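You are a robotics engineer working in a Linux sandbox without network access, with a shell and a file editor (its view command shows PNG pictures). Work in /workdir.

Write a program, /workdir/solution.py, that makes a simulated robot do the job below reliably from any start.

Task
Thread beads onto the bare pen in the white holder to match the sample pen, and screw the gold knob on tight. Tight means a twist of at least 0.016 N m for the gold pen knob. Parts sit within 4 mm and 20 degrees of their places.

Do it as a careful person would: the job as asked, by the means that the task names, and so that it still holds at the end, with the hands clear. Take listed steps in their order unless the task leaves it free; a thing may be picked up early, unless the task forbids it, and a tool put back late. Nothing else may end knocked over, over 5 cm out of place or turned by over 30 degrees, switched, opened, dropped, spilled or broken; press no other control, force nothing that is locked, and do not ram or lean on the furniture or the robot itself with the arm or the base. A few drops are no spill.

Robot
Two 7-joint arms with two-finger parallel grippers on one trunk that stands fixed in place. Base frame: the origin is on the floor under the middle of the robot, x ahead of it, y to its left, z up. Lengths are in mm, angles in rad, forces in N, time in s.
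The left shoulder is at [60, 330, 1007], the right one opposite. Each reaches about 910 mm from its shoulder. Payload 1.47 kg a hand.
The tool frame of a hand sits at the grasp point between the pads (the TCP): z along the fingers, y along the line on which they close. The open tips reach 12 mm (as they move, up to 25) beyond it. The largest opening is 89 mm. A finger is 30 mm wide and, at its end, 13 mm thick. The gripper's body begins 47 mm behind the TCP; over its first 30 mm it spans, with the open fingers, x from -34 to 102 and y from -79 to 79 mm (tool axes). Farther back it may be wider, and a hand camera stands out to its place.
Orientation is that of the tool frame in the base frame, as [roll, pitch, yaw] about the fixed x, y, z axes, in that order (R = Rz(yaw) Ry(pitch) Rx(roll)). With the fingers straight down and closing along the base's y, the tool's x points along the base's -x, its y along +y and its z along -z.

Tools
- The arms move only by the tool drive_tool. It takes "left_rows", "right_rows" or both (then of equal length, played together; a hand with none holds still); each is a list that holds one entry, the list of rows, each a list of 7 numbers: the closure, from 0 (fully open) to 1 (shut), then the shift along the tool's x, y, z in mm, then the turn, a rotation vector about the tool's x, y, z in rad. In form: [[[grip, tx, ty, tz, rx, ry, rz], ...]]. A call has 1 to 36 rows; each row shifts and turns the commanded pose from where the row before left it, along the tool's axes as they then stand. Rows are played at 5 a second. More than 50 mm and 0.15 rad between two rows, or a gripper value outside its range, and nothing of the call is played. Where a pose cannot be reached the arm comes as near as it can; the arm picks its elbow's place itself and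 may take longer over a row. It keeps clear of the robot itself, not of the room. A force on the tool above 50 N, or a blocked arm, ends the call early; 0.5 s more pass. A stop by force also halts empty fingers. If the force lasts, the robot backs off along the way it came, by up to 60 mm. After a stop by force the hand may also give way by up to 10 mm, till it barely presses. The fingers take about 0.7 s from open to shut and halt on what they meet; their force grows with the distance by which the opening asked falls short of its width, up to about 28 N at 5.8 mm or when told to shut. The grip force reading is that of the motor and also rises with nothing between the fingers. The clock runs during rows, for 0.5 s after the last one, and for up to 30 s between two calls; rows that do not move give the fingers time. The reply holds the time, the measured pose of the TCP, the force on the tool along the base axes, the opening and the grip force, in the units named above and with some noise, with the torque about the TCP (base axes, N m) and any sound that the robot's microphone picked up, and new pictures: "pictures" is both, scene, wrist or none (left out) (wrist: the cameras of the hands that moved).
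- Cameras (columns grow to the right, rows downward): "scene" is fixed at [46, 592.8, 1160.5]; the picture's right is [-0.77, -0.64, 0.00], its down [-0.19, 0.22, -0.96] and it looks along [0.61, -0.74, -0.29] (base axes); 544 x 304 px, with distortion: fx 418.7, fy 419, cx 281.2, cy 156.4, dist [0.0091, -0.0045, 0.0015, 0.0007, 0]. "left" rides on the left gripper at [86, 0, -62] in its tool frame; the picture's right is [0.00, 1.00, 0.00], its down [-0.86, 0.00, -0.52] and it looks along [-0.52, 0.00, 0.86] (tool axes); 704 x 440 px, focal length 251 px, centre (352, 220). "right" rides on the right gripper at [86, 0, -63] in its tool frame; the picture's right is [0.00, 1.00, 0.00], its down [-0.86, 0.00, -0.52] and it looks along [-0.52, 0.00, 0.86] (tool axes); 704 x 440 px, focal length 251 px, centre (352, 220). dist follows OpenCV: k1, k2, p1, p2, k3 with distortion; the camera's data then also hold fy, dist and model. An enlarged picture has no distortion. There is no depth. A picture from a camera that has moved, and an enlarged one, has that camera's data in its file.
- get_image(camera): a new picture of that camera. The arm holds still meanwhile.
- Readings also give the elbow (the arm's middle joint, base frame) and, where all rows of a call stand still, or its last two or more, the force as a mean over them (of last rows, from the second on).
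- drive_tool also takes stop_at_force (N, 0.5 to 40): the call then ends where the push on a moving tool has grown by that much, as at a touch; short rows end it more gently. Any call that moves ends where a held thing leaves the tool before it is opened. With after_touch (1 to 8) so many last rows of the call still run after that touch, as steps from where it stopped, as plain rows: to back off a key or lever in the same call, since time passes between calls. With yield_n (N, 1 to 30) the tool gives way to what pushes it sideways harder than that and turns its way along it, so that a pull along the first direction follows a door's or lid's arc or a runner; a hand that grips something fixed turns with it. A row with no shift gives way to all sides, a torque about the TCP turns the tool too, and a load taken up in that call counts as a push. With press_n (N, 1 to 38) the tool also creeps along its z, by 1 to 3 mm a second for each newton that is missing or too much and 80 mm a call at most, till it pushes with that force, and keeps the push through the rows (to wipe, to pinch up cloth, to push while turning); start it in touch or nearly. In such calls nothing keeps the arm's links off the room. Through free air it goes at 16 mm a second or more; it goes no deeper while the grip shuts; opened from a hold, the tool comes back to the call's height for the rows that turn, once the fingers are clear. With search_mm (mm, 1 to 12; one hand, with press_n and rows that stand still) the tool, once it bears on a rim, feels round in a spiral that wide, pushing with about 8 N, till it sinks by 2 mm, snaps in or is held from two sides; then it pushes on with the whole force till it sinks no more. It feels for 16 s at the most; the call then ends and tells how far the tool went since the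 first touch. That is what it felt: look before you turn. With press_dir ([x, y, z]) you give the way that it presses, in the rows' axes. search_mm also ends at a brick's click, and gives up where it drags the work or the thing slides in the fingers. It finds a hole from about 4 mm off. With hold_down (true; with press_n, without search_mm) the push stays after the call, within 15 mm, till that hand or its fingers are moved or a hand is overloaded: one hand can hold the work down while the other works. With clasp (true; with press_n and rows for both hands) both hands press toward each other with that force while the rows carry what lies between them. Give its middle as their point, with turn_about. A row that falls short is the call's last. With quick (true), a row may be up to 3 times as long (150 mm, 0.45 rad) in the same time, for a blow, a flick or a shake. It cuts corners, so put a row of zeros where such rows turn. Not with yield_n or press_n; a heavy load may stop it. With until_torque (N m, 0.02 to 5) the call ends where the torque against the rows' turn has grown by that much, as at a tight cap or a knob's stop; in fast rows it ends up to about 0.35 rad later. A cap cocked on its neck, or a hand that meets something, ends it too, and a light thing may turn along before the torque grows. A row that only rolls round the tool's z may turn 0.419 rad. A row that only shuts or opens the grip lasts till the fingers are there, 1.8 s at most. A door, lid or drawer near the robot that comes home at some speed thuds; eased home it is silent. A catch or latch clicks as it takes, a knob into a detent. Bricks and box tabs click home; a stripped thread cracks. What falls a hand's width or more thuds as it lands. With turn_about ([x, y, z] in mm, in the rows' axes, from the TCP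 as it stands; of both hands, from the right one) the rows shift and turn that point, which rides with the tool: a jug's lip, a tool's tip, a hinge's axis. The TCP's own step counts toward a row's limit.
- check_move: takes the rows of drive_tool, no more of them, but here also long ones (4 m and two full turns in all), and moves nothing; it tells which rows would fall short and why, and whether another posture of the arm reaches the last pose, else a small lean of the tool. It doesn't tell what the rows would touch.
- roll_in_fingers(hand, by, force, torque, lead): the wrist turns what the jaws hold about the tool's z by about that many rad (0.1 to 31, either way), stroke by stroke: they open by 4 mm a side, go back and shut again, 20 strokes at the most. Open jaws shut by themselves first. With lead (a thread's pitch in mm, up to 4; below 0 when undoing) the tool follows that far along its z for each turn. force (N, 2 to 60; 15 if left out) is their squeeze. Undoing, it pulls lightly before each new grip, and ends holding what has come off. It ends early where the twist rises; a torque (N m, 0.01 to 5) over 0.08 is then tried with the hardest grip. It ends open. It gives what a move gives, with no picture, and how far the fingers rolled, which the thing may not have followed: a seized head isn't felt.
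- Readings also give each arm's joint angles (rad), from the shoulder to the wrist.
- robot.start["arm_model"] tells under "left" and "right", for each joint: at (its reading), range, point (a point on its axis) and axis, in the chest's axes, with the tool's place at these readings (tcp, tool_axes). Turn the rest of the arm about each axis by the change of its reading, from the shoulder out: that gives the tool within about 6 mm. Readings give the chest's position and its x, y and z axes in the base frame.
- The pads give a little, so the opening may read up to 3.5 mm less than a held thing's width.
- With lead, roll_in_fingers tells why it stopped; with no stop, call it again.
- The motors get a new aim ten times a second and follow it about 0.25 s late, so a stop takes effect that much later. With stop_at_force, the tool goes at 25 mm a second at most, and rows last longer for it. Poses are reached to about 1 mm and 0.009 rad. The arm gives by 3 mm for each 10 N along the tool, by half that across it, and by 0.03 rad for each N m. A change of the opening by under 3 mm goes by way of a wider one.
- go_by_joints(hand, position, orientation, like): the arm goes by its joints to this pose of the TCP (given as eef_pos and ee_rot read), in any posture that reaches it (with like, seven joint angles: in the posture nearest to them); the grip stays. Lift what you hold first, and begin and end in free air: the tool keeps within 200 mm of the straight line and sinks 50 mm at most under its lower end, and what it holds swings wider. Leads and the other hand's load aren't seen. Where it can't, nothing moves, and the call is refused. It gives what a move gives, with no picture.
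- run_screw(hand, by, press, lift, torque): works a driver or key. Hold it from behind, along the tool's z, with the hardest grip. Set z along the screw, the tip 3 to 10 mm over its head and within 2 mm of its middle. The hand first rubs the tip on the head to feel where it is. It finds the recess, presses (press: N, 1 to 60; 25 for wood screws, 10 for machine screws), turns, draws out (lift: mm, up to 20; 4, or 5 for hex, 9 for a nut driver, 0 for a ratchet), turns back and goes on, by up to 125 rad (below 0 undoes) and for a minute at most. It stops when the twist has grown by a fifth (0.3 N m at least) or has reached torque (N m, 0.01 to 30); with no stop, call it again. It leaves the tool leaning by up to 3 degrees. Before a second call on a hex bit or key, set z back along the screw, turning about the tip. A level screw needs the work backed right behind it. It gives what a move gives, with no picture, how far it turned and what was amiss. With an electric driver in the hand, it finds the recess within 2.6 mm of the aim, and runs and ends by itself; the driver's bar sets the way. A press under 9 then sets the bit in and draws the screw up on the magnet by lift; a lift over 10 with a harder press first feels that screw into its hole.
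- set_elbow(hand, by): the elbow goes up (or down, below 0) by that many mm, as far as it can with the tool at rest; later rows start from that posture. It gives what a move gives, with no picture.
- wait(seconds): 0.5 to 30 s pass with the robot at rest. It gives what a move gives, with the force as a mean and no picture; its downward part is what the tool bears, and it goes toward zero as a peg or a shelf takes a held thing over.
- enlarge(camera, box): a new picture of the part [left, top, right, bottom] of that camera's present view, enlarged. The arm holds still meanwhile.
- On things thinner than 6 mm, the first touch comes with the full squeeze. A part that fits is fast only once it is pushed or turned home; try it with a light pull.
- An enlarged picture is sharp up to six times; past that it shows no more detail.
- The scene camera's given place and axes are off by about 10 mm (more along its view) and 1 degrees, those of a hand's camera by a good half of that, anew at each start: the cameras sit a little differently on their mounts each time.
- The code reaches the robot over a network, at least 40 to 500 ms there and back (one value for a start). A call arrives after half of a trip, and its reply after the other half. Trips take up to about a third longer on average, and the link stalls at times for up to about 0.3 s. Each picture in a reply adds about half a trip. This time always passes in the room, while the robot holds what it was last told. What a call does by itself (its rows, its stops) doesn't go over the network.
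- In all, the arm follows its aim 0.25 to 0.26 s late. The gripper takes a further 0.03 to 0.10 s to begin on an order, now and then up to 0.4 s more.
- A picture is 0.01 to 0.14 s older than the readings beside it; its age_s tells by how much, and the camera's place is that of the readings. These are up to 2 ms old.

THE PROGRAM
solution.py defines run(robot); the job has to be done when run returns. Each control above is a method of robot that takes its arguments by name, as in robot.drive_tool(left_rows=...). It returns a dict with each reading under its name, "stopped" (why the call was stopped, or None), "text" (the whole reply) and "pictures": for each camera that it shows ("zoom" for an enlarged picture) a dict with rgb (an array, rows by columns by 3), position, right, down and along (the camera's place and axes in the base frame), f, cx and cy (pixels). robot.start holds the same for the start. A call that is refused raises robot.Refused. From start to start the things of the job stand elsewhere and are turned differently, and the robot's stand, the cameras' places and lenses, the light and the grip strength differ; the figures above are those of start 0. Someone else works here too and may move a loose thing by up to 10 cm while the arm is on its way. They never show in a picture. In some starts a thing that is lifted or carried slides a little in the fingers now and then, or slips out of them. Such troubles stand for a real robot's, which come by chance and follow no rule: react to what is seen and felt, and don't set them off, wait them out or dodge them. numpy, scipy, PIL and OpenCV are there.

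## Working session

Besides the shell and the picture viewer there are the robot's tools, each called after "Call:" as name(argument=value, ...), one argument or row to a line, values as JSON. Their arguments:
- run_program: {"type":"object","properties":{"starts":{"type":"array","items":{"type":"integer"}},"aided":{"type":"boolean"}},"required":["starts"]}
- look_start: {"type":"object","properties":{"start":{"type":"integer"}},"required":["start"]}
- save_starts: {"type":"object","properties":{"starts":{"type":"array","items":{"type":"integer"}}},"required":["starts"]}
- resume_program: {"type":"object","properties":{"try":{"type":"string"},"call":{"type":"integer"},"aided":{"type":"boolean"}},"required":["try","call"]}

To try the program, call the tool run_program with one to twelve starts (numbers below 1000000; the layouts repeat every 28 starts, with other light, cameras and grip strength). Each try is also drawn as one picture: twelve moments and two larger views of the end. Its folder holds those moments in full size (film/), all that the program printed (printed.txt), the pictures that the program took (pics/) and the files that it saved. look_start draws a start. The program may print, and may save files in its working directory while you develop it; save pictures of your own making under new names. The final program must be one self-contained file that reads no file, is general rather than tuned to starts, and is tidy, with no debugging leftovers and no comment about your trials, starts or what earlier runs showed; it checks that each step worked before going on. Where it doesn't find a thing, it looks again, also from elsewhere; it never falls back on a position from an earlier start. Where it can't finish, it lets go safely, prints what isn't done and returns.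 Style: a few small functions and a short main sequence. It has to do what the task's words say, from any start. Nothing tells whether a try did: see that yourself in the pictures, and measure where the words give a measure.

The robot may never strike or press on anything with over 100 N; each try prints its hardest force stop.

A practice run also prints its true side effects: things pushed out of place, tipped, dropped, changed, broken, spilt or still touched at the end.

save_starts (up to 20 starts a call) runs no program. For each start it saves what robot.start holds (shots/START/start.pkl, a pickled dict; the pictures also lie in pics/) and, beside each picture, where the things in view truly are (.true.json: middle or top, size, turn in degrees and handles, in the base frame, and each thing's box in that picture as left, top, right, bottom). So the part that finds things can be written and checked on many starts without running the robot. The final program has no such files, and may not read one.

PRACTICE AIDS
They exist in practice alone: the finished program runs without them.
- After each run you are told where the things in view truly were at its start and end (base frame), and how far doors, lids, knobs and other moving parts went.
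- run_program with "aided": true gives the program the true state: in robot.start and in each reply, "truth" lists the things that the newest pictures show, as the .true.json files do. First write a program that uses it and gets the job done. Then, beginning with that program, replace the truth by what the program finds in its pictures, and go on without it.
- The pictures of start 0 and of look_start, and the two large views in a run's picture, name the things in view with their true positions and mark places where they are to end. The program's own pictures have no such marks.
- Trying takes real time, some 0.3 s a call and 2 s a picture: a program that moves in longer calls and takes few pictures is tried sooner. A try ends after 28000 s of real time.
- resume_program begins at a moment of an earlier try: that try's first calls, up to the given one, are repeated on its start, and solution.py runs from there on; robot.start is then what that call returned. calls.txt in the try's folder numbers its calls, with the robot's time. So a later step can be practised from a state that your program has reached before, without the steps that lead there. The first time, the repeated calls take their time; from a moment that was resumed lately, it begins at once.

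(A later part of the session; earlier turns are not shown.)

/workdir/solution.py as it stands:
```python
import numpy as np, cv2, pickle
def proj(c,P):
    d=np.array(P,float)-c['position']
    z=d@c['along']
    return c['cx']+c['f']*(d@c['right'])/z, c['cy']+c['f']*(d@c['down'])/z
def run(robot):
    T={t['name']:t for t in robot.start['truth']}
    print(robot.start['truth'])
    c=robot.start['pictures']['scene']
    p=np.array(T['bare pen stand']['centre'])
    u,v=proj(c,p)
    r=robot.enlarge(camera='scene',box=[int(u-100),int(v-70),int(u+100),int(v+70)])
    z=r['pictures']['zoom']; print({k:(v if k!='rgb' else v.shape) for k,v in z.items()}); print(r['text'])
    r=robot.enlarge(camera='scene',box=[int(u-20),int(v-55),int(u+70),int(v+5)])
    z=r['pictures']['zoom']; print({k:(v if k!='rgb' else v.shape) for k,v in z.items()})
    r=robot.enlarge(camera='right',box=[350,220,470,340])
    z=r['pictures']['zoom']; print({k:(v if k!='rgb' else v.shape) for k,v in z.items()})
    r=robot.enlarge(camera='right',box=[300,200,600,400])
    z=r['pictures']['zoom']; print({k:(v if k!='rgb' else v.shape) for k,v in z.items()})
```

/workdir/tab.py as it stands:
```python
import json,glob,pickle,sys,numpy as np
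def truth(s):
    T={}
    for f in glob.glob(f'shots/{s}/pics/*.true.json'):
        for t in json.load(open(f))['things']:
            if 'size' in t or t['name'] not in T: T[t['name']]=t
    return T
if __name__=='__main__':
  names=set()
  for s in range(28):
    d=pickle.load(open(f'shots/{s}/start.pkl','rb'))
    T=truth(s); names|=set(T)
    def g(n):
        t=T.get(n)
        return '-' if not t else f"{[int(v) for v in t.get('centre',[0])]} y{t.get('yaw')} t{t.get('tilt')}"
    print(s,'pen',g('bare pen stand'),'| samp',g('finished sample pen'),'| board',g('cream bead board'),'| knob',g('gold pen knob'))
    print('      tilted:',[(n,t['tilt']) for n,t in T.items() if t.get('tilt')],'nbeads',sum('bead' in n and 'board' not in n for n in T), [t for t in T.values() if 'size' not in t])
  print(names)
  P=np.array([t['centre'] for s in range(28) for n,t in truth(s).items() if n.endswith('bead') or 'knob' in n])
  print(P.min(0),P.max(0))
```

```bash
cd /workdir; ls -R runs/004_start1; cat runs/004_start1/calls.txt; python3 -c "
import cv2,glob,numpy as np
fs=sorted(glob.glob('runs/004_start1/pics/*zoom*.png')); print(fs)
ims=[cv2.resize(cv2.imread(f),(704,440)) if i<2 else cv2.imread(f) for i,f in enumerate(fs)]
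cv2.imwrite('pics/m1.png',np.vstack([np.hstack(ims[:2]),np.hstack(ims[2:])]))
"
```

```text
runs/004_start1:
calls.txt
film
film.png
pics
printed.txt
solution.py

runs/004_start1/film:
00_0s.png
01_0s.png
02_0s.png
03_0s.png
04_0s.png
05_0s.png
06_1s.png
07_1s.png
08_1s.png
09_1s.png
10_1s.png
11_1s.png

runs/004_start1/pics:
000_left.json
000_left.png
000_right.json
000_right.png
000_scene.json
000_scene.png
001_zoom.json
001_zoom.png
002_zoom.json
002_zoom.png
003_zoom.json
003_zoom.png
004_zoom.json
004_zoom.png
1 0.1 s enlarge
2 0.3 s enlarge
3 0.5 s enlarge
4 0.6 s enlarge
['runs/004_start1/pics/001_zoom.png', 'runs/004_start1/pics/002_zoom.png', 'runs/004_start1/pics/003_zoom.png', 'runs/004_start1/pics/004_zoom.png']
```

View /workdir/pics/m1.png

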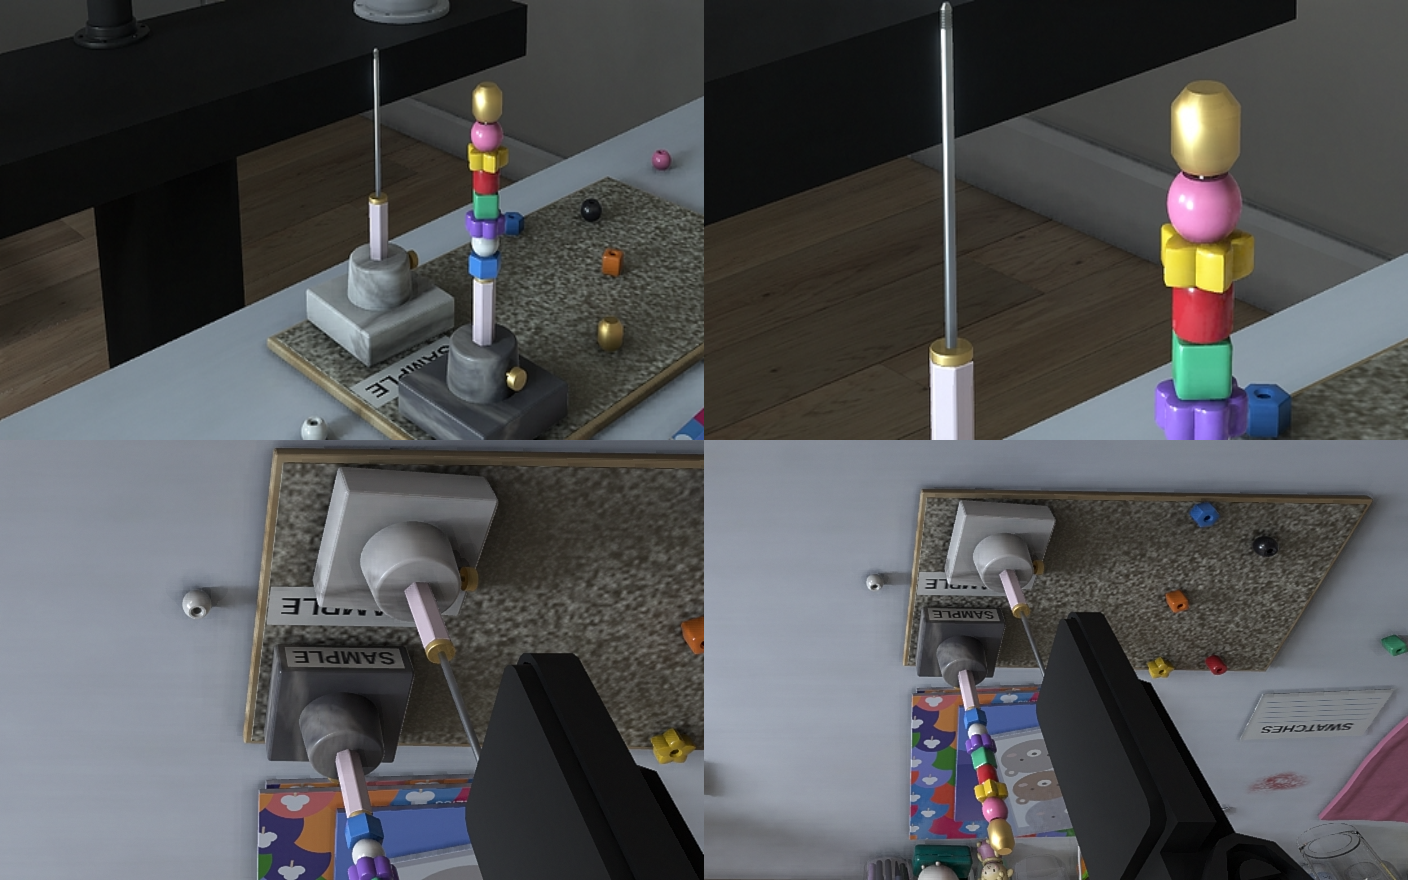

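View /workdir/runs/004_start1/film.png

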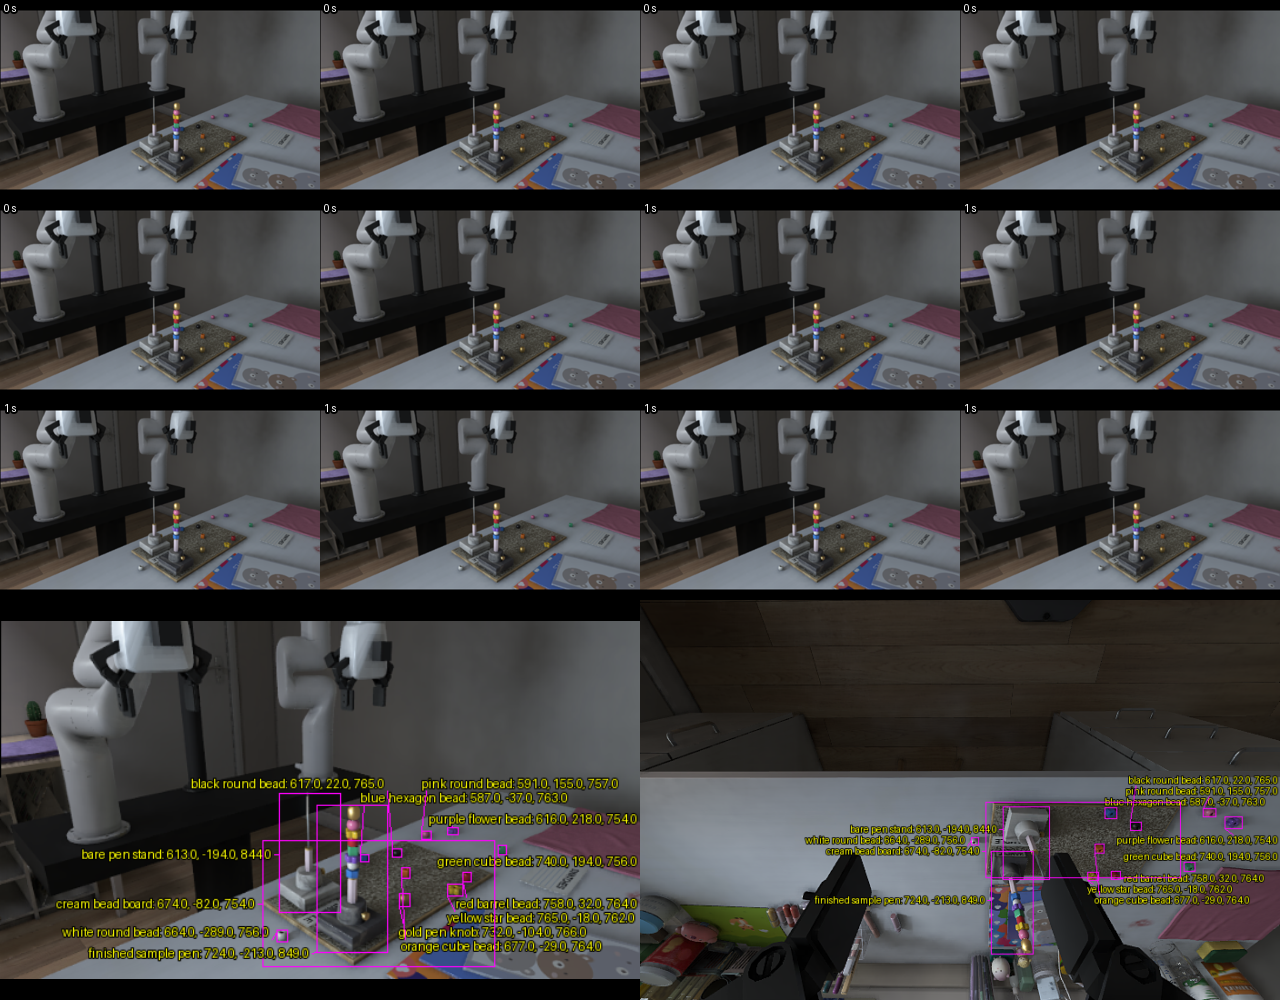

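```bash
cd /workdir; python3 -c "
import pickle,numpy as np,cv2
from tab import truth
def proj(c,P):
    d=np.array(P,float)-c['position']
    z=d@c['along']
    return c['cx']+c['f']*(d@c['right'])/z, c['cy']+c['f']*(d@c['down'])/z
ims=[]
for s in range(28):
    d=pickle.load(open(f'shots/{s}/start.pkl','rb'))
    c=d['pictures']['scene']; T=truth(s)
    P=np.mean([t['centre'] for n,t in T.items() if n.endswith('bead')],0)*0.3+0.7*np.array(T['bare pen stand']['centre'])
    u,v=proj(c,P)
    M=np.array([[1.6,0,116-1.6*u],[0,1.6,140-1.6*v]])
    im=cv2.warpAffine(c['rgb'],M,(232,280),flags=cv2.INTER_CUBIC)
    cv2.putText(im,str(s),(4,16),0,0.6,(255,255,0),2)
    ims.append(im)
M=np.vstack([np.hstack(ims[i*7:i*7+7]) for i in range(4)])
cv2.imwrite('pics/m1.png',M[:,:,::-1])
for s in range(28):
    d=pickle.load(open(f'shots/{s}/start.pkl','rb'))
    print(s,d['left_eef_pos'],d['right_eef_pos'],d['left_ee_rot'],d['pictures']['left']['f'],d['pictures']['right']['f'],'dist' in d['pictures']['left'])
"
```

```text
0 [375.0, 111.8, 1083.2] [339.2, -195.2, 1116.1] [3.142, 0.0, 3.141] 251.1 251.1 False
1 [451.0, 104.3, 1024.6] [429.8, -317.2, 1050.4] [3.141, 0.0, -3.141] 251.1 251.1 False
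2 [376.3, 108.5, 1087.6] [346.5, -182.5, 1109.0] [-3.141, 0.0, 3.142] 251.1 251.1 False
3 [453.5, 92.8, 1032.0] [407.2, -219.9, 1079.1] [3.142, 0.0, -3.142] 251.1 251.1 False
4 [570.4, 314.9, 1014.7] [429.1, -173.8, 1076.6] [-3.141, 0.002, -3.14] 251.1 251.1 False
5 [392.3, 245.5, 1100.4] [429.0, -174.3, 1047.3] [3.142, 0.0, 3.142] 251.1 251.1 False
6 [349.1, 177.3, 1117.1] [437.0, -152.8, 1065.2] [3.142, 0.0, -3.141] 251.1 251.1 False
7 [351.1, 173.3, 1105.3] [438.5, -147.8, 1028.0] [3.142, 0.0, 3.141] 251.1 251.1 False
8 [435.3, 157.0, 1029.9] [413.1, -208.0, 1070.2] [3.142, 0.0, 3.142] 251.1 251.1 False
9 [346.2, 610.3, 1097.7] [374.3, -115.6, 1066.6] [3.142, 0.0, 3.142] 251.1 251.1 False
10 [422.6, 188.2, 1085.8] [361.6, -150.5, 1103.8] [3.141, 0.0, -3.141] 251.1 251.1 False
11 [369.0, 131.1, 1105.8] [428.6, -174.7, 1019.3] [-3.142, 0.0, 3.142] 251.1 251.1 False
12 [430.1, 171.2, 1057.2] [405.2, -223.6, 1104.0] [3.141, 0.0, -3.141] 251.1 251.1 False
13 [376.2, 108.8, 1093.8] [463.8, -363.4, 1040.9] [-3.142, 0.0, 3.142] 251.1 251.1 False
14 [404.5, 224.9, 1099.9] [426.7, -179.1, 1012.4] [-3.142, 0.0, -3.142] 251.1 251.1 False
15 [488.1, 79.1, 1014.1] [360.4, -290.5, 1085.8] [-3.141, 0.0, 3.141] 251.1 251.1 False
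16 [393.6, 243.4, 1045.2] [436.2, -155.2, 1027.5] [-3.142, 0.0, -3.141] 251.1 251.1 False
17 [443.8, 131.1, 1013.3] [397.6, -236.8, 1106.3] [3.142, 0.0, -3.141] 251.1 251.1 False
18 [438.7, 147.3, 1031.7] [395.4, -240.8, 1074.6] [-3.142, 0.0, -3.142] 251.1 251.1 False
19 [420.5, 193.7, 1077.0] [358.6, -157.6, 1086.8] [-3.141, 0.0, -3.142] 251.1 251.1 False
20 [450.1, 107.7, 1033.8] [425.2, -182.9, 1009.7] [-3.141, 0.0, 3.141] 251.1 251.1 False
21 [365.7, 140.6, 1108.6] [376.7, -107.2, 1069.4] [3.141, 0.0, 3.141] 251.1 251.1 False
22 [447.0, 120.4, 1045.2] [437.7, -243.4, 1058.7] [-3.141, 0.0, 3.141] 251.1 251.1 False
23 [407.2, 219.8, 1096.9] [427.5, -178.0, 1044.2] [3.141, 0.0, -3.142] 251.1 251.1 False
24 [377.4, 104.5, 1066.2] [387.0, -253.7, 1058.9] [3.141, 0.0, 3.141] 251.1 251.1 False
25 [379.4, 98.0, 1106.3] [363.5, -286.3, 1088.6] [3.142, 0.0, -3.142] 251.1 251.1 False
26 [432.4, 165.1, 1013.3] [488.1, -329.6, 1027.5] [3.141, 0.0, 3.142] 251.1 251.1 False
27 [488.8, 78.4, 1084.2] [414.1, -323.2, 1075.4] [-3.141, 0.0, 3.142] 251.1 251.1 False
```

View /workdir/pics/m1.png

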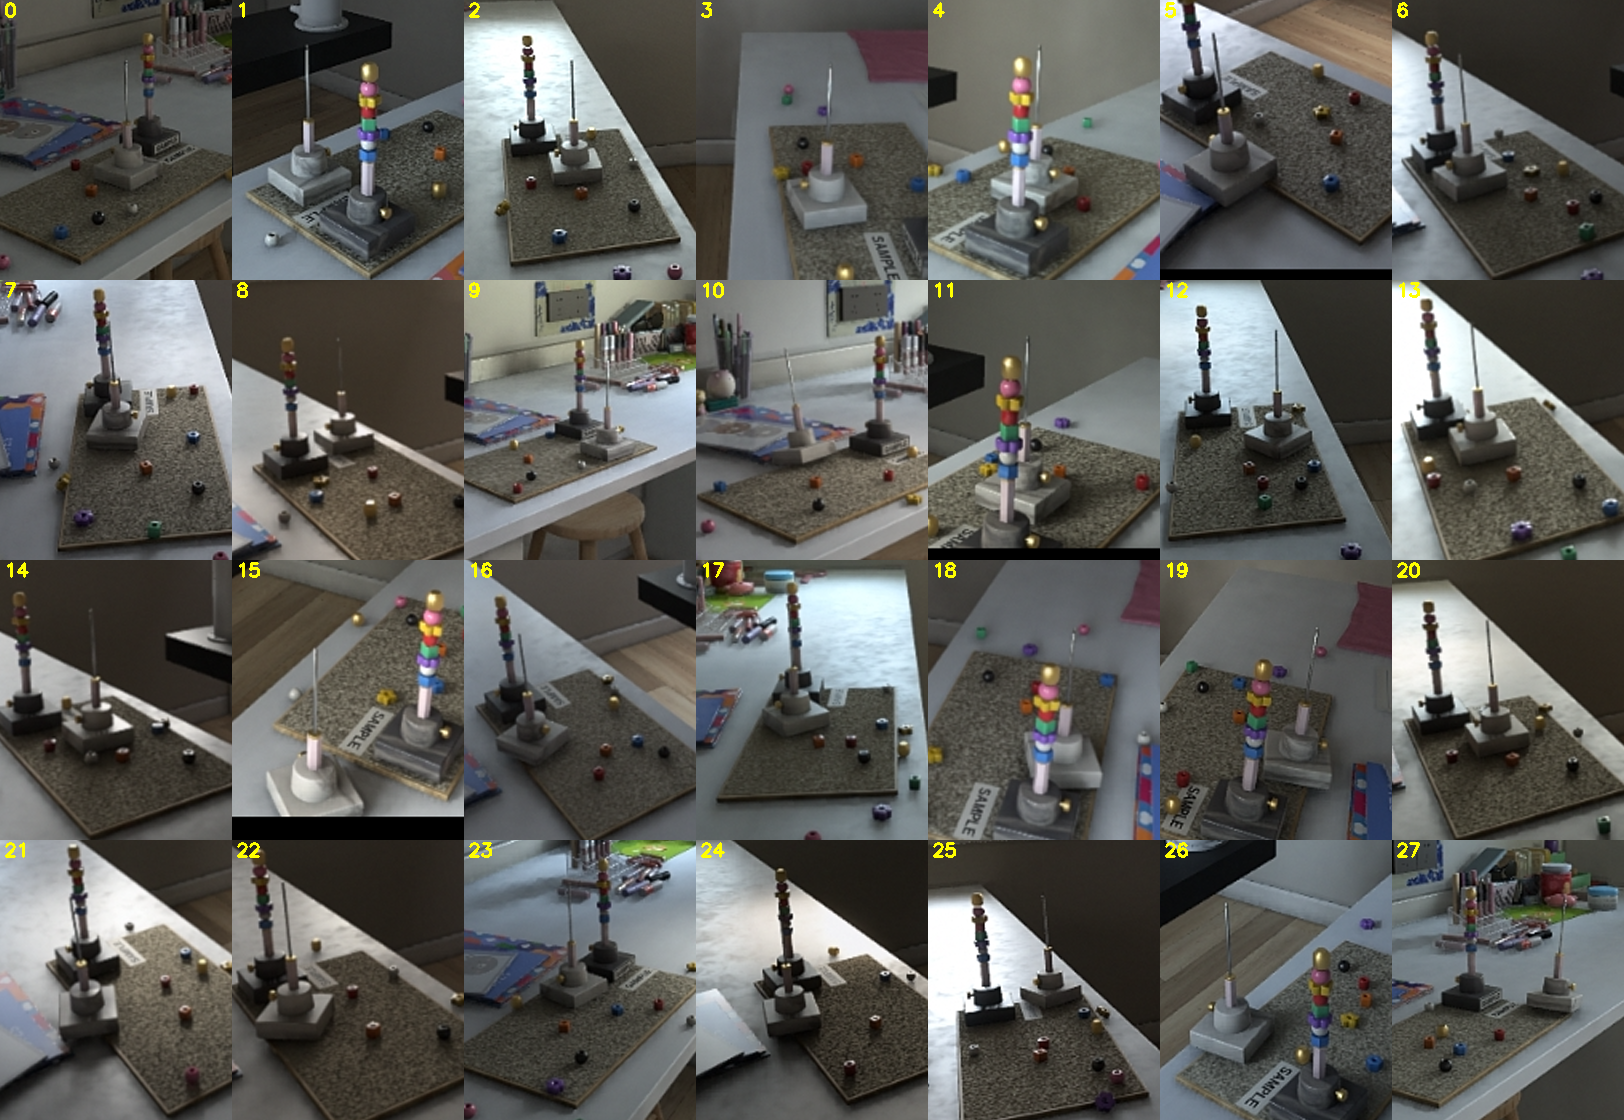

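```bash
cd /workdir; mkdir -p dev; cat > dev/base.py <<'E'
import numpy as np, cv2, pickle, time
from scipy.spatial.transform import Rotation as Rot
np.set_printoptions(precision=2,suppress=True,linewidth=160)
def unit(v): v=np.asarray(v,float); return v/np.linalg.norm(v,axis=-1,keepdims=True)
def rot(v): return Rot.from_rotvec(v).as_matrix()
def lean(az,tilt):
    """tool x heads along az (deg); the fingers lean that way by tilt"""
    a,t=np.radians([az,tilt])
    return rot([0,0,a])@rot([0,-t,0])@np.diag([1.,-1,-1])
def proj(c,P):
    d=np.array(P,float)-c['position']
    z=d@c['along']
    return np.stack([c['cx']+c['f']*(d@c['right'])/z, c['cy']+c['f']*(d@c['down'])/z],-1)
class Arm:
    def __init__(s,robot,side):
        s.r=robot; s.side=side; s.grip=0.; s.take(robot.start); s.log=[]
    def take(s,r):
        s.last=r; s.p=np.array(r[s.side+'_eef_pos']); s.R=Rot.from_euler('xyz',r[s.side+'_ee_rot']).as_matrix()
        s.w=r[s.side+'_grip_width']; s.q=np.array(r[s.side+'_joint angles']); s.F=np.array(r[s.side+'_force']); return r
    def rows(s,p,R,step=30,turn=0.12,p0=None,R0=None):
        p0=s.p if p0 is None else p0; R0=s.R if R0 is None else R0
        w=Rot.from_matrix(R0.T@R).as_rotvec(); d=np.array(p)-p0
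        n=int(max(np.linalg.norm(d)/step,np.linalg.norm(w)/turn))+1
        return [[s.grip,*((R0@rot(w*i/n)).T@d/n),*(w/n)] for i in range(n)]
    def play(s,rows,**k):
        rows=[[float(v) for v in r] for r in rows]
        for i in range(0,len(rows),36):
            r=s.take(s.r.drive_tool(**{s.side+'_rows':[rows[i:i+36]]},**k))
            if r['stopped']: print('STOP',r['stopped']); break
        return r
    def move(s,p,R=None,step=30,**k):
        R=s.R if R is None else R
        r=s.play(s.rows(p,R,step),**k)
        print(s.side,'to',np.array(p),'err',s.p-p,np.degrees(Rot.from_matrix(R.T@s.R).as_rotvec()),'q',s.q,'F',s.F,'w',s.w)
        return r
    def setgrip(s,g,n=1):
        s.grip=g; return s.play([[g,0,0,0,0,0,0]]*n)
    def cam(s):
        o=s.p+s.R@[86,0,-62]
        return dict(position=o,right=s.R@[0,1,0],down=s.R@unit([-.856,0,-.517]),along=s.R@unit([-.517,0,.856]),f=251.1,cx=352,cy=220)
    def zoom(s,P=None,k=6,tag=None):
        u,v=(352,220) if P is None else proj(s.cam(),P)
        w,h=352/k,220/k
        u=np.clip(u,w,704-w); v=np.clip(v,h,440-h)
        r=s.r.enlarge(camera=s.side,box=[int(round(u-w)),int(round(v-h)),int(round(u+w)),int(round(v+h))]) if k>1 else s.r.get_image(camera=s.side)
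        z=r['pictures']['zoom' if k>1 else s.side]
        s.log.append(dict(z,tag=tag,p=s.p,R=s.R,w=s.w,truth=r.get('truth')))
        return z
E
cat > dev/e1.py <<'E'
def run(robot):
    import os; print(os.getcwd(),os.listdir('.'))
    T={t['name']:t for t in robot.start['truth']}
    L=Arm(robot,'left'); Rr=Arm(robot,'right')
    L.move([480,150,1030],lean(90,0))
    L.move([520,150,1000],lean(0,0))
    r=L.move([520,150,1000],lean(0,0)); print(r['text'])
    L.move([520,150,1000],lean(0,0))
    L.move([520.5,150,1000],lean(0,0))
    L.move([521,150,1000],lean(0,0))
    L.move([520,150,1000],lean(0,0))
    print(robot.check_move(left_rows=[[[0,250,0,0,0,0,0],[0,50,0,0,0,0,0]]])['text'])
    P=np.array(T['blue hexagon bead']['centre'])
    L.move(P+[0,0,250],lean(0,43))
    L.zoom(None,1)
    L.move(P+[0,0,40],lean(0,43))
    L.zoom(None,1)
    L.zoom(P,6)
    for g in (0.3,0.5,0.7,0.8,0.9,1.0):
        r=L.setgrip(g); print(g,L.w,r['left_gripper_force'],r['time_s'])
    L.zoom(None,1)
    L.zoom(L.p+L.R@[0,0,10],3)
    L.setgrip(0)
    for n in ['pink round bead','purple flower bead','red barrel bead','yellow star bead','green cube bead']:
        P=np.array(T[n]['centre'])
        L.move(P+[0,0,40],lean(0,43))
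        L.zoom(P,6)
    pickle.dump(L.log,open('log.pkl','wb'))
E
cat dev/base.py dev/e1.py > solution.py
```

```text
(no output)
```

Call:
run_program(
  starts=[1],
  aided=true,
)

```text
start 1: the program ran to its end; ended at 24 s after 32 calls; force stops 0; side effects: none; picture: runs/005_start1/film.png
truly, at the start (base frame, mm): bare pen stand middle [613.0, -194.0, 844.0], turned -5.0 degrees; blue hexagon bead middle [587.0, -37.0, 763.0], turned -47.0 degrees; white round bead middle [664.0, -289.0, 756.0], turned 151.0 degrees; purple flower bead middle [616.0, 218.0, 754.0], turned -97.0 degrees; green cube bead middle [740.0, 194.0, 756.0], turned -54.0 degrees; red barrel bead middle [758.0, 32.0, 764.0], turned 159.0 degrees; yellow star bead middle [765.0, -18.0, 762.0], turned -12.0 degrees; pink round bead middle [591.0, 155.0, 757.0], turned -128.0 degrees; gold pen knob middle [732.0, -104.0, 766.0], turned 120.0 degrees; black round bead middle [617.0, 22.0, 765.0], turned -68.0 degrees; orange cube bead middle [677.0, -29.0, 764.0], turned 24.0 degrees; cream bead board middle [674.0, -82.0, 754.0], turned -91.0 degrees; finished sample pen middle [724.0, -213.0, 849.0], turned -91.0 degrees
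truly, at the end (base frame, mm): bare pen stand middle [613.0, -194.0, 844.0], turned -5.0 degrees; blue hexagon bead middle [587.0, -37.0, 763.0], turned -47.0 degrees; white round bead middle [664.0, -289.0, 756.0], turned 151.0 degrees; purple flower bead middle [616.0, 218.0, 754.0], turned -97.0 degrees; green cube bead middle [740.0, 194.0, 756.0], turned -54.0 degrees; red barrel bead middle [758.0, 32.0, 764.0], turned 159.0 degrees; yellow star bead middle [765.0, -18.0, 762.0], turned -12.0 degrees; pink round bead middle [591.0, 155.0, 757.0], turned -128.0 degrees; gold pen knob middle [732.0, -104.0, 766.0], turned 120.0 degrees; black round bead middle [617.0, 22.0, 765.0], turned -68.0 degrees; orange cube bead middle [677.0, -29.0, 764.0], turned 24.0 degrees; finished sample pen middle [724.0, -213.0, 849.0], turned -91.0 degrees; cream bead board middle [674.0, -82.0, 754.0], turned -91.0 degrees
.1, 994.2]
left hand out of reach, approached as far as the arm can: row 1 (row 1: joint 7 at its end (1 is at the shoulder); short by 4.0 mm and 0.122 rad)
right_eef_pos: [429.8, -317.1, 1050.4]
right_ee_rot: [3.141, 0.0, -3.142]
right_force: [-0.9, 1.2, -0.6]
right_moment: [-0.02, 0.02, 0.02]
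right_grip_width: 88.9
right_gripper_force: 0.1
right_joint angles: [-1.121, -0.661, 0.859, 2.142, 0.485, 1.482, 2.716]
right_elbow: [27.3, -176.1, 1258.0]
left joints allow a turn about the tool's z of: [0.0, -6.109]
chest position: [0.0, 0.0, 1006.9]
chest axes: [[1.0, 0.0, 0.0], [0.0, 1.0, 0.0], [0.0, 0.0, 1.0]]
left to [ 520  150 1000] err [-45.   -6.7  29.3] [   0.06   -0.08 -104.79] q [ 2.82 -1.76 -0.62  1.8  -1.56  2.54 -3.06] F [-0.2 -0.5  0.5] w 88.9
left to [ 520.5  150.  1000. ] err [-45.5  -6.7  29.3] [   0.06   -0.08 -104.79] q [ 2.82 -1.76 -0.62  1.8  -1.56  2.54 -3.06] F [ 0.   0.6 -0.5] w 88.9
left to [ 521  150 1000] err [-46.   -6.7  29.3] [   0.06   -0.08 -104.79] q [ 2.82 -1.76 -0.62  1.8  -1.56  2.54 -3.06] F [0.2 0.3 0. ] w 88.9
left to [ 520  150 1000] err [-45.   -6.7  29.3] [   0.06   -0.08 -104.79] q [ 2.82 -1.76 -0.62  1.8  -1.56  2.54 -3.06] F [ 0.3  0.6 -0.2] w 88.9
left hand would fall short: row 1, 2 (row 1: the arm would meet the robot's body; short by 145.0 mm and 0.0 rad; another posture of the arm reaches the last pose)
left to [ 587.  -37. 1013.] err [-112.   180.3   16.3] [ 39.15 -30.19 -99.21] q [ 2.82 -1.76 -0.62  1.8  -1.56  2.54 -3.06] F [-1.5  0.4 -0.3] w 88.9
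left to [587. -37. 803.] err [-112.   180.3  226.3] [ 39.15 -30.19 -99.21] q [ 2.82 -1.76 -0.62  1.8  -1.56  2.54 -3.06] F [0.2 0.5 0.5] w 88.9
0.3 62.0 0.0 12.1
0.5 45.0 0.1 13.1
0.7 26.9 0.1 14.1
0.8 17.8 0.1 15.1
0.9 9.6 0.1 16.1
1.0 0.2 16.9 17.1
left to [591. 155. 797.] err [-116.   -11.7  232.3] [ 39.15 -30.19 -99.21] q [ 2.82 -1.76 -0.62  1.8  -1.56  2.54 -3.06] F [ 1.1 -0.5 -0.1] w 89.0
left to [616. 218. 794.] err [-142.3  -75.1  234.2] [ 39.11 -30.22 -99.11] q [ 2.84 -1.77 -0.6   1.81 -1.57  2.56 -3.06] F [-0.2 -0.2 -0.9] w 89.0
left to [758.  32. 804.] err [-284.2  110.9  224.2] [ 39.2  -30.15 -99.19] q [ 2.83 -1.77 -0.6   1.81 -1.57  2.56 -3.06] F [0.3 0.8 0. ] w 89.0
left to [765. -18. 802.] err [-291.2  160.9  226.2] [ 39.2  -30.15 -99.19] q [ 2.83 -1.77 -0.6   1.81 -1.57  2.56 -3.06] F [ 0.1 -0.2 -0.2] w 89.0
left to [740. 194. 796.] err [-266.2  -51.1  232.2] [ 39.2  -30.15 -99.19] q [ 2.83 -1.77 -0.6   1.81 -1.57  2.56 -3.06] F [ 0.1  0.5 -0.8] w 89.0
```

```bash
cd /workdir; ls runs/005_start1; head -c 1500 runs/005_start1/printed.txt; python3 -c "
import pickle,numpy as np
np.set_printoptions(precision=3,suppress=True,linewidth=160)
for s in range(28):
    d=pickle.load(open(f'shots/{s}/start.pkl','rb'))
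    print(s,np.array(d['left_joint angles']),np.array(d['right_joint angles']))
"
```

```text
calls.txt
film
film.png
log.pkl
pics
printed.txt
solution.py
/workdir/runs/005_start1 ['.link', 'solution.py', 'printed.txt', 'pics']
left to [ 480  150 1030] err [-5.  -7.  -1.1] [  0.2   -0.03 -14.79] q [ 2.82 -1.76 -0.62  1.8  -1.56  2.54 -3.06] F [-0.1 -0.6  0.3] w 88.9
left to [ 520  150 1000] err [-45.   -6.7  29.3] [   0.12   -0.04 -104.79] q [ 2.82 -1.76 -0.62  1.8  -1.56  2.54 -3.06] F [-0.2  0.6 -0.7] w 88.9
left to [ 520  150 1000] err [-45.   -6.7  29.3] [   0.06   -0.08 -104.79] q [ 2.82 -1.76 -0.62  1.8  -1.56  2.54 -3.06] F [ 0.8  0.3 -0.5] w 88.9
time_s: 5.6
left_eef_pos: [475.0, 143.3, 1029.3]
left_ee_rot: [-3.14, 0.0, 1.829]
left_force: [0.8, 0.3, -0.5]
left_moment: [0.0, 0.0, 0.02]
left_grip_width: 88.9
left_gripper_force: 0.1
left_joint angles: [2.819, -1.758, -0.618, 1.803, -1.56, 2.536, -3.065]
left_elbow: [349.0, 396.1, 994.2]
left hand out of reach, approached as far as the arm can: row 1 (row 1: joint 7 at its end (1 is at the shoulder); short by 4.0 mm and 0.122 rad)
right_eef_pos: [429.8, -317.1, 1050.4]
right_ee_rot: [3.141, 0.0, -3.142]
right_force: [-0.9, 1.2, -0.6]
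right_moment: [-0.02, 0.02, 0.02]
right_grip_width: 88.9
right_gripper_force: 0.1
right_joint angles: [-1.121, -0.661, 0.859, 2.142, 0.485, 1.482, 2.716]
right_elbow: [27.3, -176.1, 1258.0]
left joints allow a turn about the tool's z of: [0.0, -6.109]
chest position: [0.0, 0.0, 1006.9]
chest axes: [[1.0, 0.0, 0.0], [0.0, 1.0, 0.0], [0.0, 0.0, 1.0]]
left to [ 520  150 1000] err [-45.   -6.7  29.3] [   0.06   -0.08 -104.79] q [ 2.82 -1.76 -0.62  0 [ 0.908 -0.333 -0.25   2.033 -0.082  1.433 -2.459] [ 1.166 -0.646 -0.468  2.105 -0.276  1.627 -2.375]
1 [ 0.478 -0.091  0.044  1.976  0.003  1.257 -2.621] [-1.121 -0.661  0.859  2.142  0.485  1.482  2.716]
2 [ 0.899 -0.321 -0.239  2.011 -0.075  1.443 -2.459] [ 1.093 -0.585 -0.424  2.105 -0.23   1.578 -2.412]
3 [ 0.513 -0.066  0.028  1.929  0.002  1.279 -2.601] [ 1.361 -0.606 -0.768  2.079 -0.408  1.529 -2.433]
4 [ 1.981 -0.834 -1.442  1.71  -0.826  1.571 -2.541] [ 1.463 -0.445 -0.846  1.988 -0.332  1.464 -2.438]
5 [ 0.609 -0.471 -0.269  2.089 -0.122  1.511 -2.766] [ 1.468 -0.463 -0.873  2.073 -0.356  1.388 -2.423]
6 [ 0.925 -0.525 -0.309  2.07  -0.154  1.576 -2.487] [ 1.503 -0.374 -0.888  1.976 -0.291  1.414 -2.445]
7 [ 1.066 -0.548 -0.407  2.1   -0.208  1.553 -2.424] [ 1.454 -0.33  -0.881  2.066 -0.262  1.299 -2.47 ]
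8 [ 0.695 -0.227 -0.237  2.093 -0.056  1.271 -2.662] [ 1.388 -0.572 -0.794  2.082 -0.398  1.491 -2.428]
9 [-0.939 -0.262  0.138  1.936  0.035  1.466  2.334] [ 0.829 -0.342 -0.192  2.091 -0.065  1.386 -2.482]
10 [ 0.668 -0.311 -0.248  2.007 -0.075  1.438 -2.698] [ 0.997 -0.456 -0.346  2.056 -0.15   1.518 -2.45 ]
11 [ 1.061 -0.401 -0.38   2.004 -0.145  1.513 -2.426] [ 1.435 -0.443 -0.876  2.149 -0.349  1.304 -2.436]
12 [ 0.689 -0.269 -0.248  2.053 -0.066  1.351 -2.676] [ 1.374 -0.607 -0.752  2.009 -0.401  1.6   -2.436]
13 [ 0.899 -0.319 -0.237  1.991 -0.075  1.463 -2.461] [-1.08  -0.403  0.84   2.079  0.304  1.351  2.791]
14 [ 0.632 -0.41  -0.26   2.046 -0.103  1.494 -2.742] [ 1.429 -0.461 -0.88   2.175 -0.365  1.292 -2.433]
15 [ 0.272  0.065  0.265  1.831 -0.017  1.248 -2.599] [ 1.255 -0.885 -0.674  2.196 -0.508  1.691 -2.421]
16 [ 0.623 -0.483 -0.295  2.251 -0.14   1.358 -2.752] [ 1.45  -0.36  -0.88   2.084 -0.284  1.304 -2.459]
17 [ 1.049 -0.176 -0.531  2.07  -0.094  1.225 -2.585] [ 1.353 -0.654 -0.733  2.028 -0.421  1.627 -2.435]
18 [ 0.702 -0.202 -0.229  2.065 -0.047  1.276 -2.651] [ 1.328 -0.691 -0.747  2.136 -0.449  1.553 -2.424]
19 [ 0.667 -0.33  -0.255  2.047 -0.082  1.414 -2.704] [ 1.016 -0.492 -0.37   2.126 -0.173  1.48  -2.44 ]
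20 [ 0.572 -0.101 -0.052  1.962 -0.005  1.283 -2.62 ] [ 1.426 -0.475 -0.881  2.19  -0.377  1.288 -2.429]
21 [ 0.942 -0.412 -0.297  2.016 -0.119  1.522 -2.466] [ 0.939 -0.325 -0.274  2.063 -0.087  1.393 -2.447]
22 [ 0.728 -0.136 -0.216  1.962 -0.03   1.312 -2.62 ] [ 1.63  -0.775 -0.981  2.049 -0.62   1.588 -2.342]
23 [ 0.637 -0.396 -0.26   2.044 -0.099  1.484 -2.735] [ 1.463 -0.476 -0.871  2.089 -0.367  1.384 -2.421]
24 [ 0.895 -0.314 -0.236  2.066 -0.073  1.382 -2.456] [ 1.286 -0.744 -0.737  2.21  -0.473  1.534 -2.426]
25 [ 0.677 -0.276 -0.04   1.927 -0.01   1.491 -2.503] [ 1.258 -0.864 -0.675  2.18  -0.499  1.684 -2.426]
26 [ 0.686 -0.243 -0.244  2.154 -0.063  1.225 -2.672] [ 1.237 -0.401 -1.061  2.035 -0.36   1.326 -2.838]
27 [ 0.25   0.068  0.293  1.627 -0.019  1.449 -2.595] [ 1.031 -0.63  -0.73   2.119 -0.405  1.525 -2.717]
```

```bash
cd /workdir; cat >> dev/base.py <<'E'
    def go(s,p,R):
        sh=np.array([60,330 if s.side=='left' else -330]); sg=-1 if s.side=='left' else 1
        out=np.arctan2(*(np.array(p)[:2]-sh)[::-1]); head=np.arctan2(R[0,1],-R[1,1])*1
        head=np.arctan2(R[1,1],R[0,1])+np.pi/2
        rel=(head-out+np.pi)%(2*np.pi)-np.pi
        like=[sg*out,0.3*sg*-1,0,1.5,0,0.8,-sg*rel]
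        r=s.take(s.r.go_by_joints(hand=s.side,position=[float(v) for v in p],orientation=[float(v) for v in Rot.from_matrix(R).as_euler('xyz')],like=[float(v) for v in like]))
        print(s.side,'go',np.array(p),'err',s.p-p,np.degrees(Rot.from_matrix(R.T@s.R).as_rotvec()),'q',s.q,'like',np.array(like),r['time_s'],r[s.side+'_elbow'])
        return r
E
sed -i 's/    L.move(\[480,150,1030\],lean(90,0))/    L.go([520,150,1030],lean(0,0)); Rr.go([350,-450,1100],lean(0,0))/' dev/e1.py
cat dev/base.py dev/e1.py > solution.py
```

```text
(no output)
```

Call:
run_program(
  starts=[1],
  aided=true,
)

```text
start 1: the program ran to its end; ended at 38 s after 33 calls; force stops 0; side effects: none; picture: runs/006_start1/film.png
truly, at the start (base frame, mm): bare pen stand middle [613.0, -194.0, 844.0], turned -5.0 degrees; blue hexagon bead middle [587.0, -37.0, 763.0], turned -47.0 degrees; white round bead middle [664.0, -289.0, 756.0], turned 151.0 degrees; purple flower bead middle [616.0, 218.0, 754.0], turned -97.0 degrees; green cube bead middle [740.0, 194.0, 756.0], turned -54.0 degrees; red barrel bead middle [758.0, 32.0, 764.0], turned 159.0 degrees; yellow star bead middle [765.0, -18.0, 762.0], turned -12.0 degrees; pink round bead middle [591.0, 155.0, 757.0], turned -128.0 degrees; gold pen knob middle [732.0, -104.0, 766.0], turned 120.0 degrees; black round bead middle [617.0, 22.0, 765.0], turned -68.0 degrees; orange cube bead middle [677.0, -29.0, 764.0], turned 24.0 degrees; cream bead board middle [674.0, -82.0, 754.0], turned -91.0 degrees; finished sample pen middle [724.0, -213.0, 849.0], turned -91.0 degrees
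truly, at the end (base frame, mm): bare pen stand middle [613.0, -194.0, 844.0], turned -5.0 degrees; blue hexagon bead middle [587.0, -37.0, 763.0], turned -47.0 degrees; white round bead middle [664.0, -289.0, 756.0], turned 151.0 degrees; purple flower bead middle [616.0, 218.0, 754.0], turned -97.0 degrees; green cube bead middle [740.0, 194.0, 756.0], turned -54.0 degrees; red barrel bead middle [758.0, 32.0, 764.0], turned 159.0 degrees; yellow star bead middle [765.0, -18.0, 762.0], turned -12.0 degrees; pink round bead middle [591.0, 155.0, 757.0], turned -128.0 degrees; gold pen knob middle [732.0, -104.0, 766.0], turned 120.0 degrees; swatch card middle [850.0, 173.0, 751.0], turned -86.0 degrees; black round bead middle [617.0, 22.0, 765.0], turned -68.0 degrees; top left drawer middle [728.0, 340.0, 624.0], slid to 0.0 (shut 0.0, open 360.0); orange cube bead middle [677.0, -29.0, 764.0], turned 24.0 degrees; face cloth middle [904.0, 420.0, 753.0]; cream bead board middle [674.0, -82.0, 754.0], turned -91.0 degrees; plastic sticker wallet middle [953.0, -76.0, 764.0], turned -72.0 degrees
truly, parts that move: top left drawer slides from 0 (shut) to 360 (open) mm: 0 at the start, 0 to 0 on the way, 0 at the end; middle left drawer slides from 0 (shut) to 360 (open) mm: 0 at the start, 0 to 0 on the way, 0 at the end
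t_eef_pos: [519.9, 149.5, 999.2]
left_ee_rot: [-3.14, -0.002, 0.0]
left_force: [-0.2, -0.2, -0.1]
left_moment: [-0.01, -0.03, 0.0]
left_grip_width: 88.9
left_gripper_force: 0.1
left_joint angles: [0.354, 0.061, 0.021, 1.876, -0.003, 1.204, 0.375]
left_elbow: [126.7, 305.9, 1296.1]
right_eef_pos: [350.2, -449.9, 1100.5]
right_ee_rot: [3.14, -0.004, 0.0]
right_force: [0.3, 0.1, 0.3]
right_moment: [0.01, -0.03, 0.02]
right_grip_width: 88.9
right_gripper_force: 0.1
right_joint angles: [-0.403, -0.55, 0.007, 2.164, 0.003, 1.524, -0.396]
right_elbow: [-41.8, -288.5, 1285.4]
left joints allow a turn about the tool's z of: [3.316, -2.618]
chest position: [0.0, 0.0, 1006.9]
chest axes: [[1.0, 0.0, 0.0], [0.0, 1.0, 0.0], [0.0, 0.0, 1.0]]
left to [ 520  150 1000] err [1.  0.3 0.2] [-0.32 -0.29 -0.  ] q [0.35 0.07 0.02 1.87 0.01 1.21 0.37] F [-0.2 -0.4 -0.7] w 88.9
left to [ 520.5  150.  1000. ] err [-1.4  0.   0.1] [ 0.03  0.11 -0.  ] q [ 0.35  0.06  0.02  1.88 -0.    1.21  0.38] F [0.  0.5 0.4] w 88.9
left to [ 521  150 1000] err [ 0.3 -0.1  0. ] [ 0.15  0.11 -0.  ] q [ 0.35  0.07  0.02  1.87 -0.    1.21  0.37] F [-0.1 -1.1 -0.5] w 88.9
left to [ 520  150 1000] err [0.  0.1 0.2] [ 0.15  0.11 -0.  ] q [ 0.35  0.06  0.02  1.87 -0.    1.21  0.38] F [-0.1 -0.2  0. ] w 88.9
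left hand would fall short: row 1, 2 (row 1: the arm is stretched; short by 56.0 mm and 0.0 rad; no clear posture reaches the last pose from here)
left to [ 587.  -37. 1013.] err [-0.1 -0.2  0.4] [-0.06 -0.43  0.17] q [ 0.63  0.23  0.09  1.85 -0.87  0.64  1.31] F [-0.6 -0.4  0.8] w 88.9
left to [587. -37. 803.] err [ 1.5 -1.3  0. ] [-0.24 -0.09 -0.08] q [ 0.73  0.6  -0.09  1.86 -1.42  0.39  1.96] F [-0.4  0.1 -0.3] w 88.9
0.3 61.8 0.1 19.8
0.5 44.9 0.0 20.9
0.7 26.6 0.1 21.9
0.8 17.9 0.0 22.9
0.9 9.5 0.1 23.9
1.0 0.1 17.0 24.9
left to [591. 155. 797.] err [-1.  -0.1 -1.1] [-0.13  0.03 -0.08] q [ 0.49  0.42 -0.21  2.12 -2.21  0.18  2.5 ] F [ 0.1  0.9 -0.4] w 88.7
left to [616. 218. 794.] err [ 0.5 -0.3  1.2] [-0.13  0.03 -0.08] q [ 0.31  0.46 -0.15  2.04 -2.5   0.11  2.67] F [-0.1  0.3  0.5] w 88.7
left to [758.  32. 804.] err [-0.1  1.  -1.7] [0.34 0.03 0.17] q [ 0.5   0.9  -0.13  1.43 -1.01  0.24  1.37] F [ 0.3 -0.5  0.3] w 88.7
left to [765. -18. 802.] err [-0.1 -0.1  0.4] [ 0.03  0.2  -0.13] q [ 0.53  0.99 -0.07  1.25 -0.93  0.35  1.32] F [-0.1 -0.3 -0.2] w 88.7
left to [740. 194. 796.] err [ 1.1 -0.5  0.7] [ 0.21 -0.03  0.  ] q [ 0.5   0.81 -0.5   1.71 -1.21 -0.17  1.54] F [ 0.  -0.6 -0.8] w 88.7
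```

```bash
cd /workdir; d=$(ls -d runs/*/ | tail -1); cat $d/printed.txt
```

```text
/workdir/runs/006_start1 ['.link', 'solution.py', 'printed.txt', 'pics']
left go [ 520  150 1030] err [0.  0.4 0.4] [-0.02  0.06 -0.11] q [ 0.36  0.05  0.02  1.8  -0.    1.29  0.38] like [0.37 0.3  0.   1.5  0.   0.8  0.37] 4.2 [121.0, 307.1, 1297.2]
right go [ 350 -450 1100] err [0.3 0.  0.4] [-0.09  0.23 -0.11] q [-0.4  -0.55  0.01  2.16  0.    1.52 -0.4 ] like [-0.39 -0.3   0.    1.5   0.    0.8  -0.39] 8.5 [-41.8, -288.5, 1285.4]
left to [ 520  150 1000] err [-0.5  0.3 -0.1] [ 0.09  0.11 -0.  ] q [ 0.35  0.06  0.02  1.88 -0.    1.2   0.38] F [-0.3  0.4  0.2] w 88.9
left to [ 520  150 1000] err [-0.1 -0.5 -0.8] [ 0.09  0.11 -0.  ] q [ 0.35  0.06  0.02  1.88 -0.    1.2   0.38] F [-0.2 -0.2 -0.1] w 88.9
time_s: 10.4
left_eef_pos: [519.9, 149.5, 999.2]
left_ee_rot: [-3.14, -0.002, 0.0]
left_force: [-0.2, -0.2, -0.1]
left_moment: [-0.01, -0.03, 0.0]
left_grip_width: 88.9
left_gripper_force: 0.1
left_joint angles: [0.354, 0.061, 0.021, 1.876, -0.003, 1.204, 0.375]
left_elbow: [126.7, 305.9, 1296.1]
right_eef_pos: [350.2, -449.9, 1100.5]
right_ee_rot: [3.14, -0.004, 0.0]
right_force: [0.3, 0.1, 0.3]
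right_moment: [0.01, -0.03, 0.02]
right_grip_width: 88.9
right_gripper_force: 0.1
right_joint angles: [-0.403, -0.55, 0.007, 2.164, 0.003, 1.524, -0.396]
right_elbow: [-41.8, -288.5, 1285.4]
left joints allow a turn about the tool's z of: [3.316, -2.618]
chest position: [0.0, 0.0, 1006.9]
chest axes: [[1.0, 0.0, 0.0], [0.0, 1.0, 0.0], [0.0, 0.0, 1.0]]
left to [ 520  150 1000] err [1.  0.3 0.2] [-0.32 -0.29 -0.  ] q [0.35 0.07 0.02 1.87 0.01 1.21 0.37] F [-0.2 -0.4 -0.7] w 88.9
left to [ 520.5  150.  1000. ] err [-1.4  0.   0.1] [ 0.03  0.11 -0.  ] q [ 0.35  0.06  0.02  1.88 -0.    1.21  0.38] F [0.  0.5 0.4] w 88.9
left to [ 521  150 1000] err [ 0.3 -0.1  0. ] [ 0.15  0.11 -0.  ] q [ 0.35  0.07  0.02  1.87 -0.    1.21  0.37] F [-0.1 -1.1 -0.5] w 88.9
left to [ 520  150 1000] err [0.  0.1 0.2] [ 0.15  0.11 -0.  ] q [ 0.35  0.06  0.02  1.87 -0.    1.21  0.38] F [-0.1 -0.2  0. ] w 88.9
left hand would fall short: row 1, 2 (row 1: the arm is stretched; short by 56.0 mm and 0.0 rad; no clear posture reaches the last pose from here)
left to [ 587.  -37. 1013.] err [-0.1 -0.2  0.4] [-0.06 -0.43  0.17] q [ 0.63  0.23  0.09  1.85 -0.87  0.64  1.31] F [-0.6 -0.4  0.8] w 88.9
left to [587. -37. 803.] err [ 1.5 -1.3  0. ] [-0.24 -0.09 -0.08] q [ 0.73  0.6  -0.09  1.86 -1.42  0.39  1.96] F [-0.4  0.1 -0.3] w 88.9
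0.3 61.8 0.1 19.8
0.5 44.9 0.0 20.9
0.7 26.6 0.1 21.9
0.8 17.9 0.0 22.9
0.9 9.5 0.1 23.9
1.0 0.1 17.0 24.9
left to [591. 155. 797.] err [-1.  -0.1 -1.1] [-0.13  0.03 -0.08] q [ 0.49  0.42 -0.21  2.12 -2.21  0.18  2.5 ] F [ 0.1  0.9 -0.4] w 88.7
left to [616. 218. 794.] err [ 0.5 -0.3  1.2] [-0.13  0.03 -0.08] q [ 0.31  0.46 -0.15  2.04 -2.5   0.11  2.67] F [-0.1  0.3  0.5] w 88.7
left to [758.  32. 804.] err [-0.1  1.  -1.7] [0.34 0.03 0.17] q [ 0.5   0.9  -0.13  1.43 -1.01  0.24  1.37] F [ 0.3 -0.5  0.3] w 88.7
left to [765. -18. 802.] err [-0.1 -0.1  0.4] [ 0.03  0.2  -0.13] q [ 0.53  0.99 -0.07  1.25 -0.93  0.35  1.32] F [-0.1 -0.3 -0.2] w 88.7
left to [740. 194. 796.] err [ 1.1 -0.5  0.7] [ 0.21 -0.03  0.  ] q [ 0.5   0.81 -0.5   1.71 -1.21 -0.17  1.54] F [ 0.  -0.6 -0.8] w 88.7
```

```bash
cd /workdir; cat > mont.py <<'E'
import sys,glob,cv2,numpy as np
def mont(ims,cols,out='pics/m1.png',size=None,labels=None):
    size=size or (ims[0].shape[1],ims[0].shape[0])
    ims=[cv2.resize(np.ascontiguousarray(i),size,interpolation=cv2.INTER_AREA) for i in ims]
    for k,i in enumerate(ims): cv2.putText(i,str(labels[k] if labels else k),(3,14),0,0.45,(0,255,255),1)
    while len(ims)%cols: ims.append(np.zeros_like(ims[0]))
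    cv2.imwrite(out,np.vstack([np.hstack(ims[i:i+cols]) for i in range(0,len(ims),cols)]))
if __name__=='__main__':
    cols=int(sys.argv[1]); w=int(sys.argv[2]); fs=sys.argv[3:]
    mont([cv2.imread(f) for f in fs],cols,size=(w,w*440//704),labels=[f.split('/')[-1][:-4] for f in fs])
E
python3 mont.py 3 560 $(ls runs/006_start1/pics/*.png | grep -v 000_)
```

```text
(no output)
```

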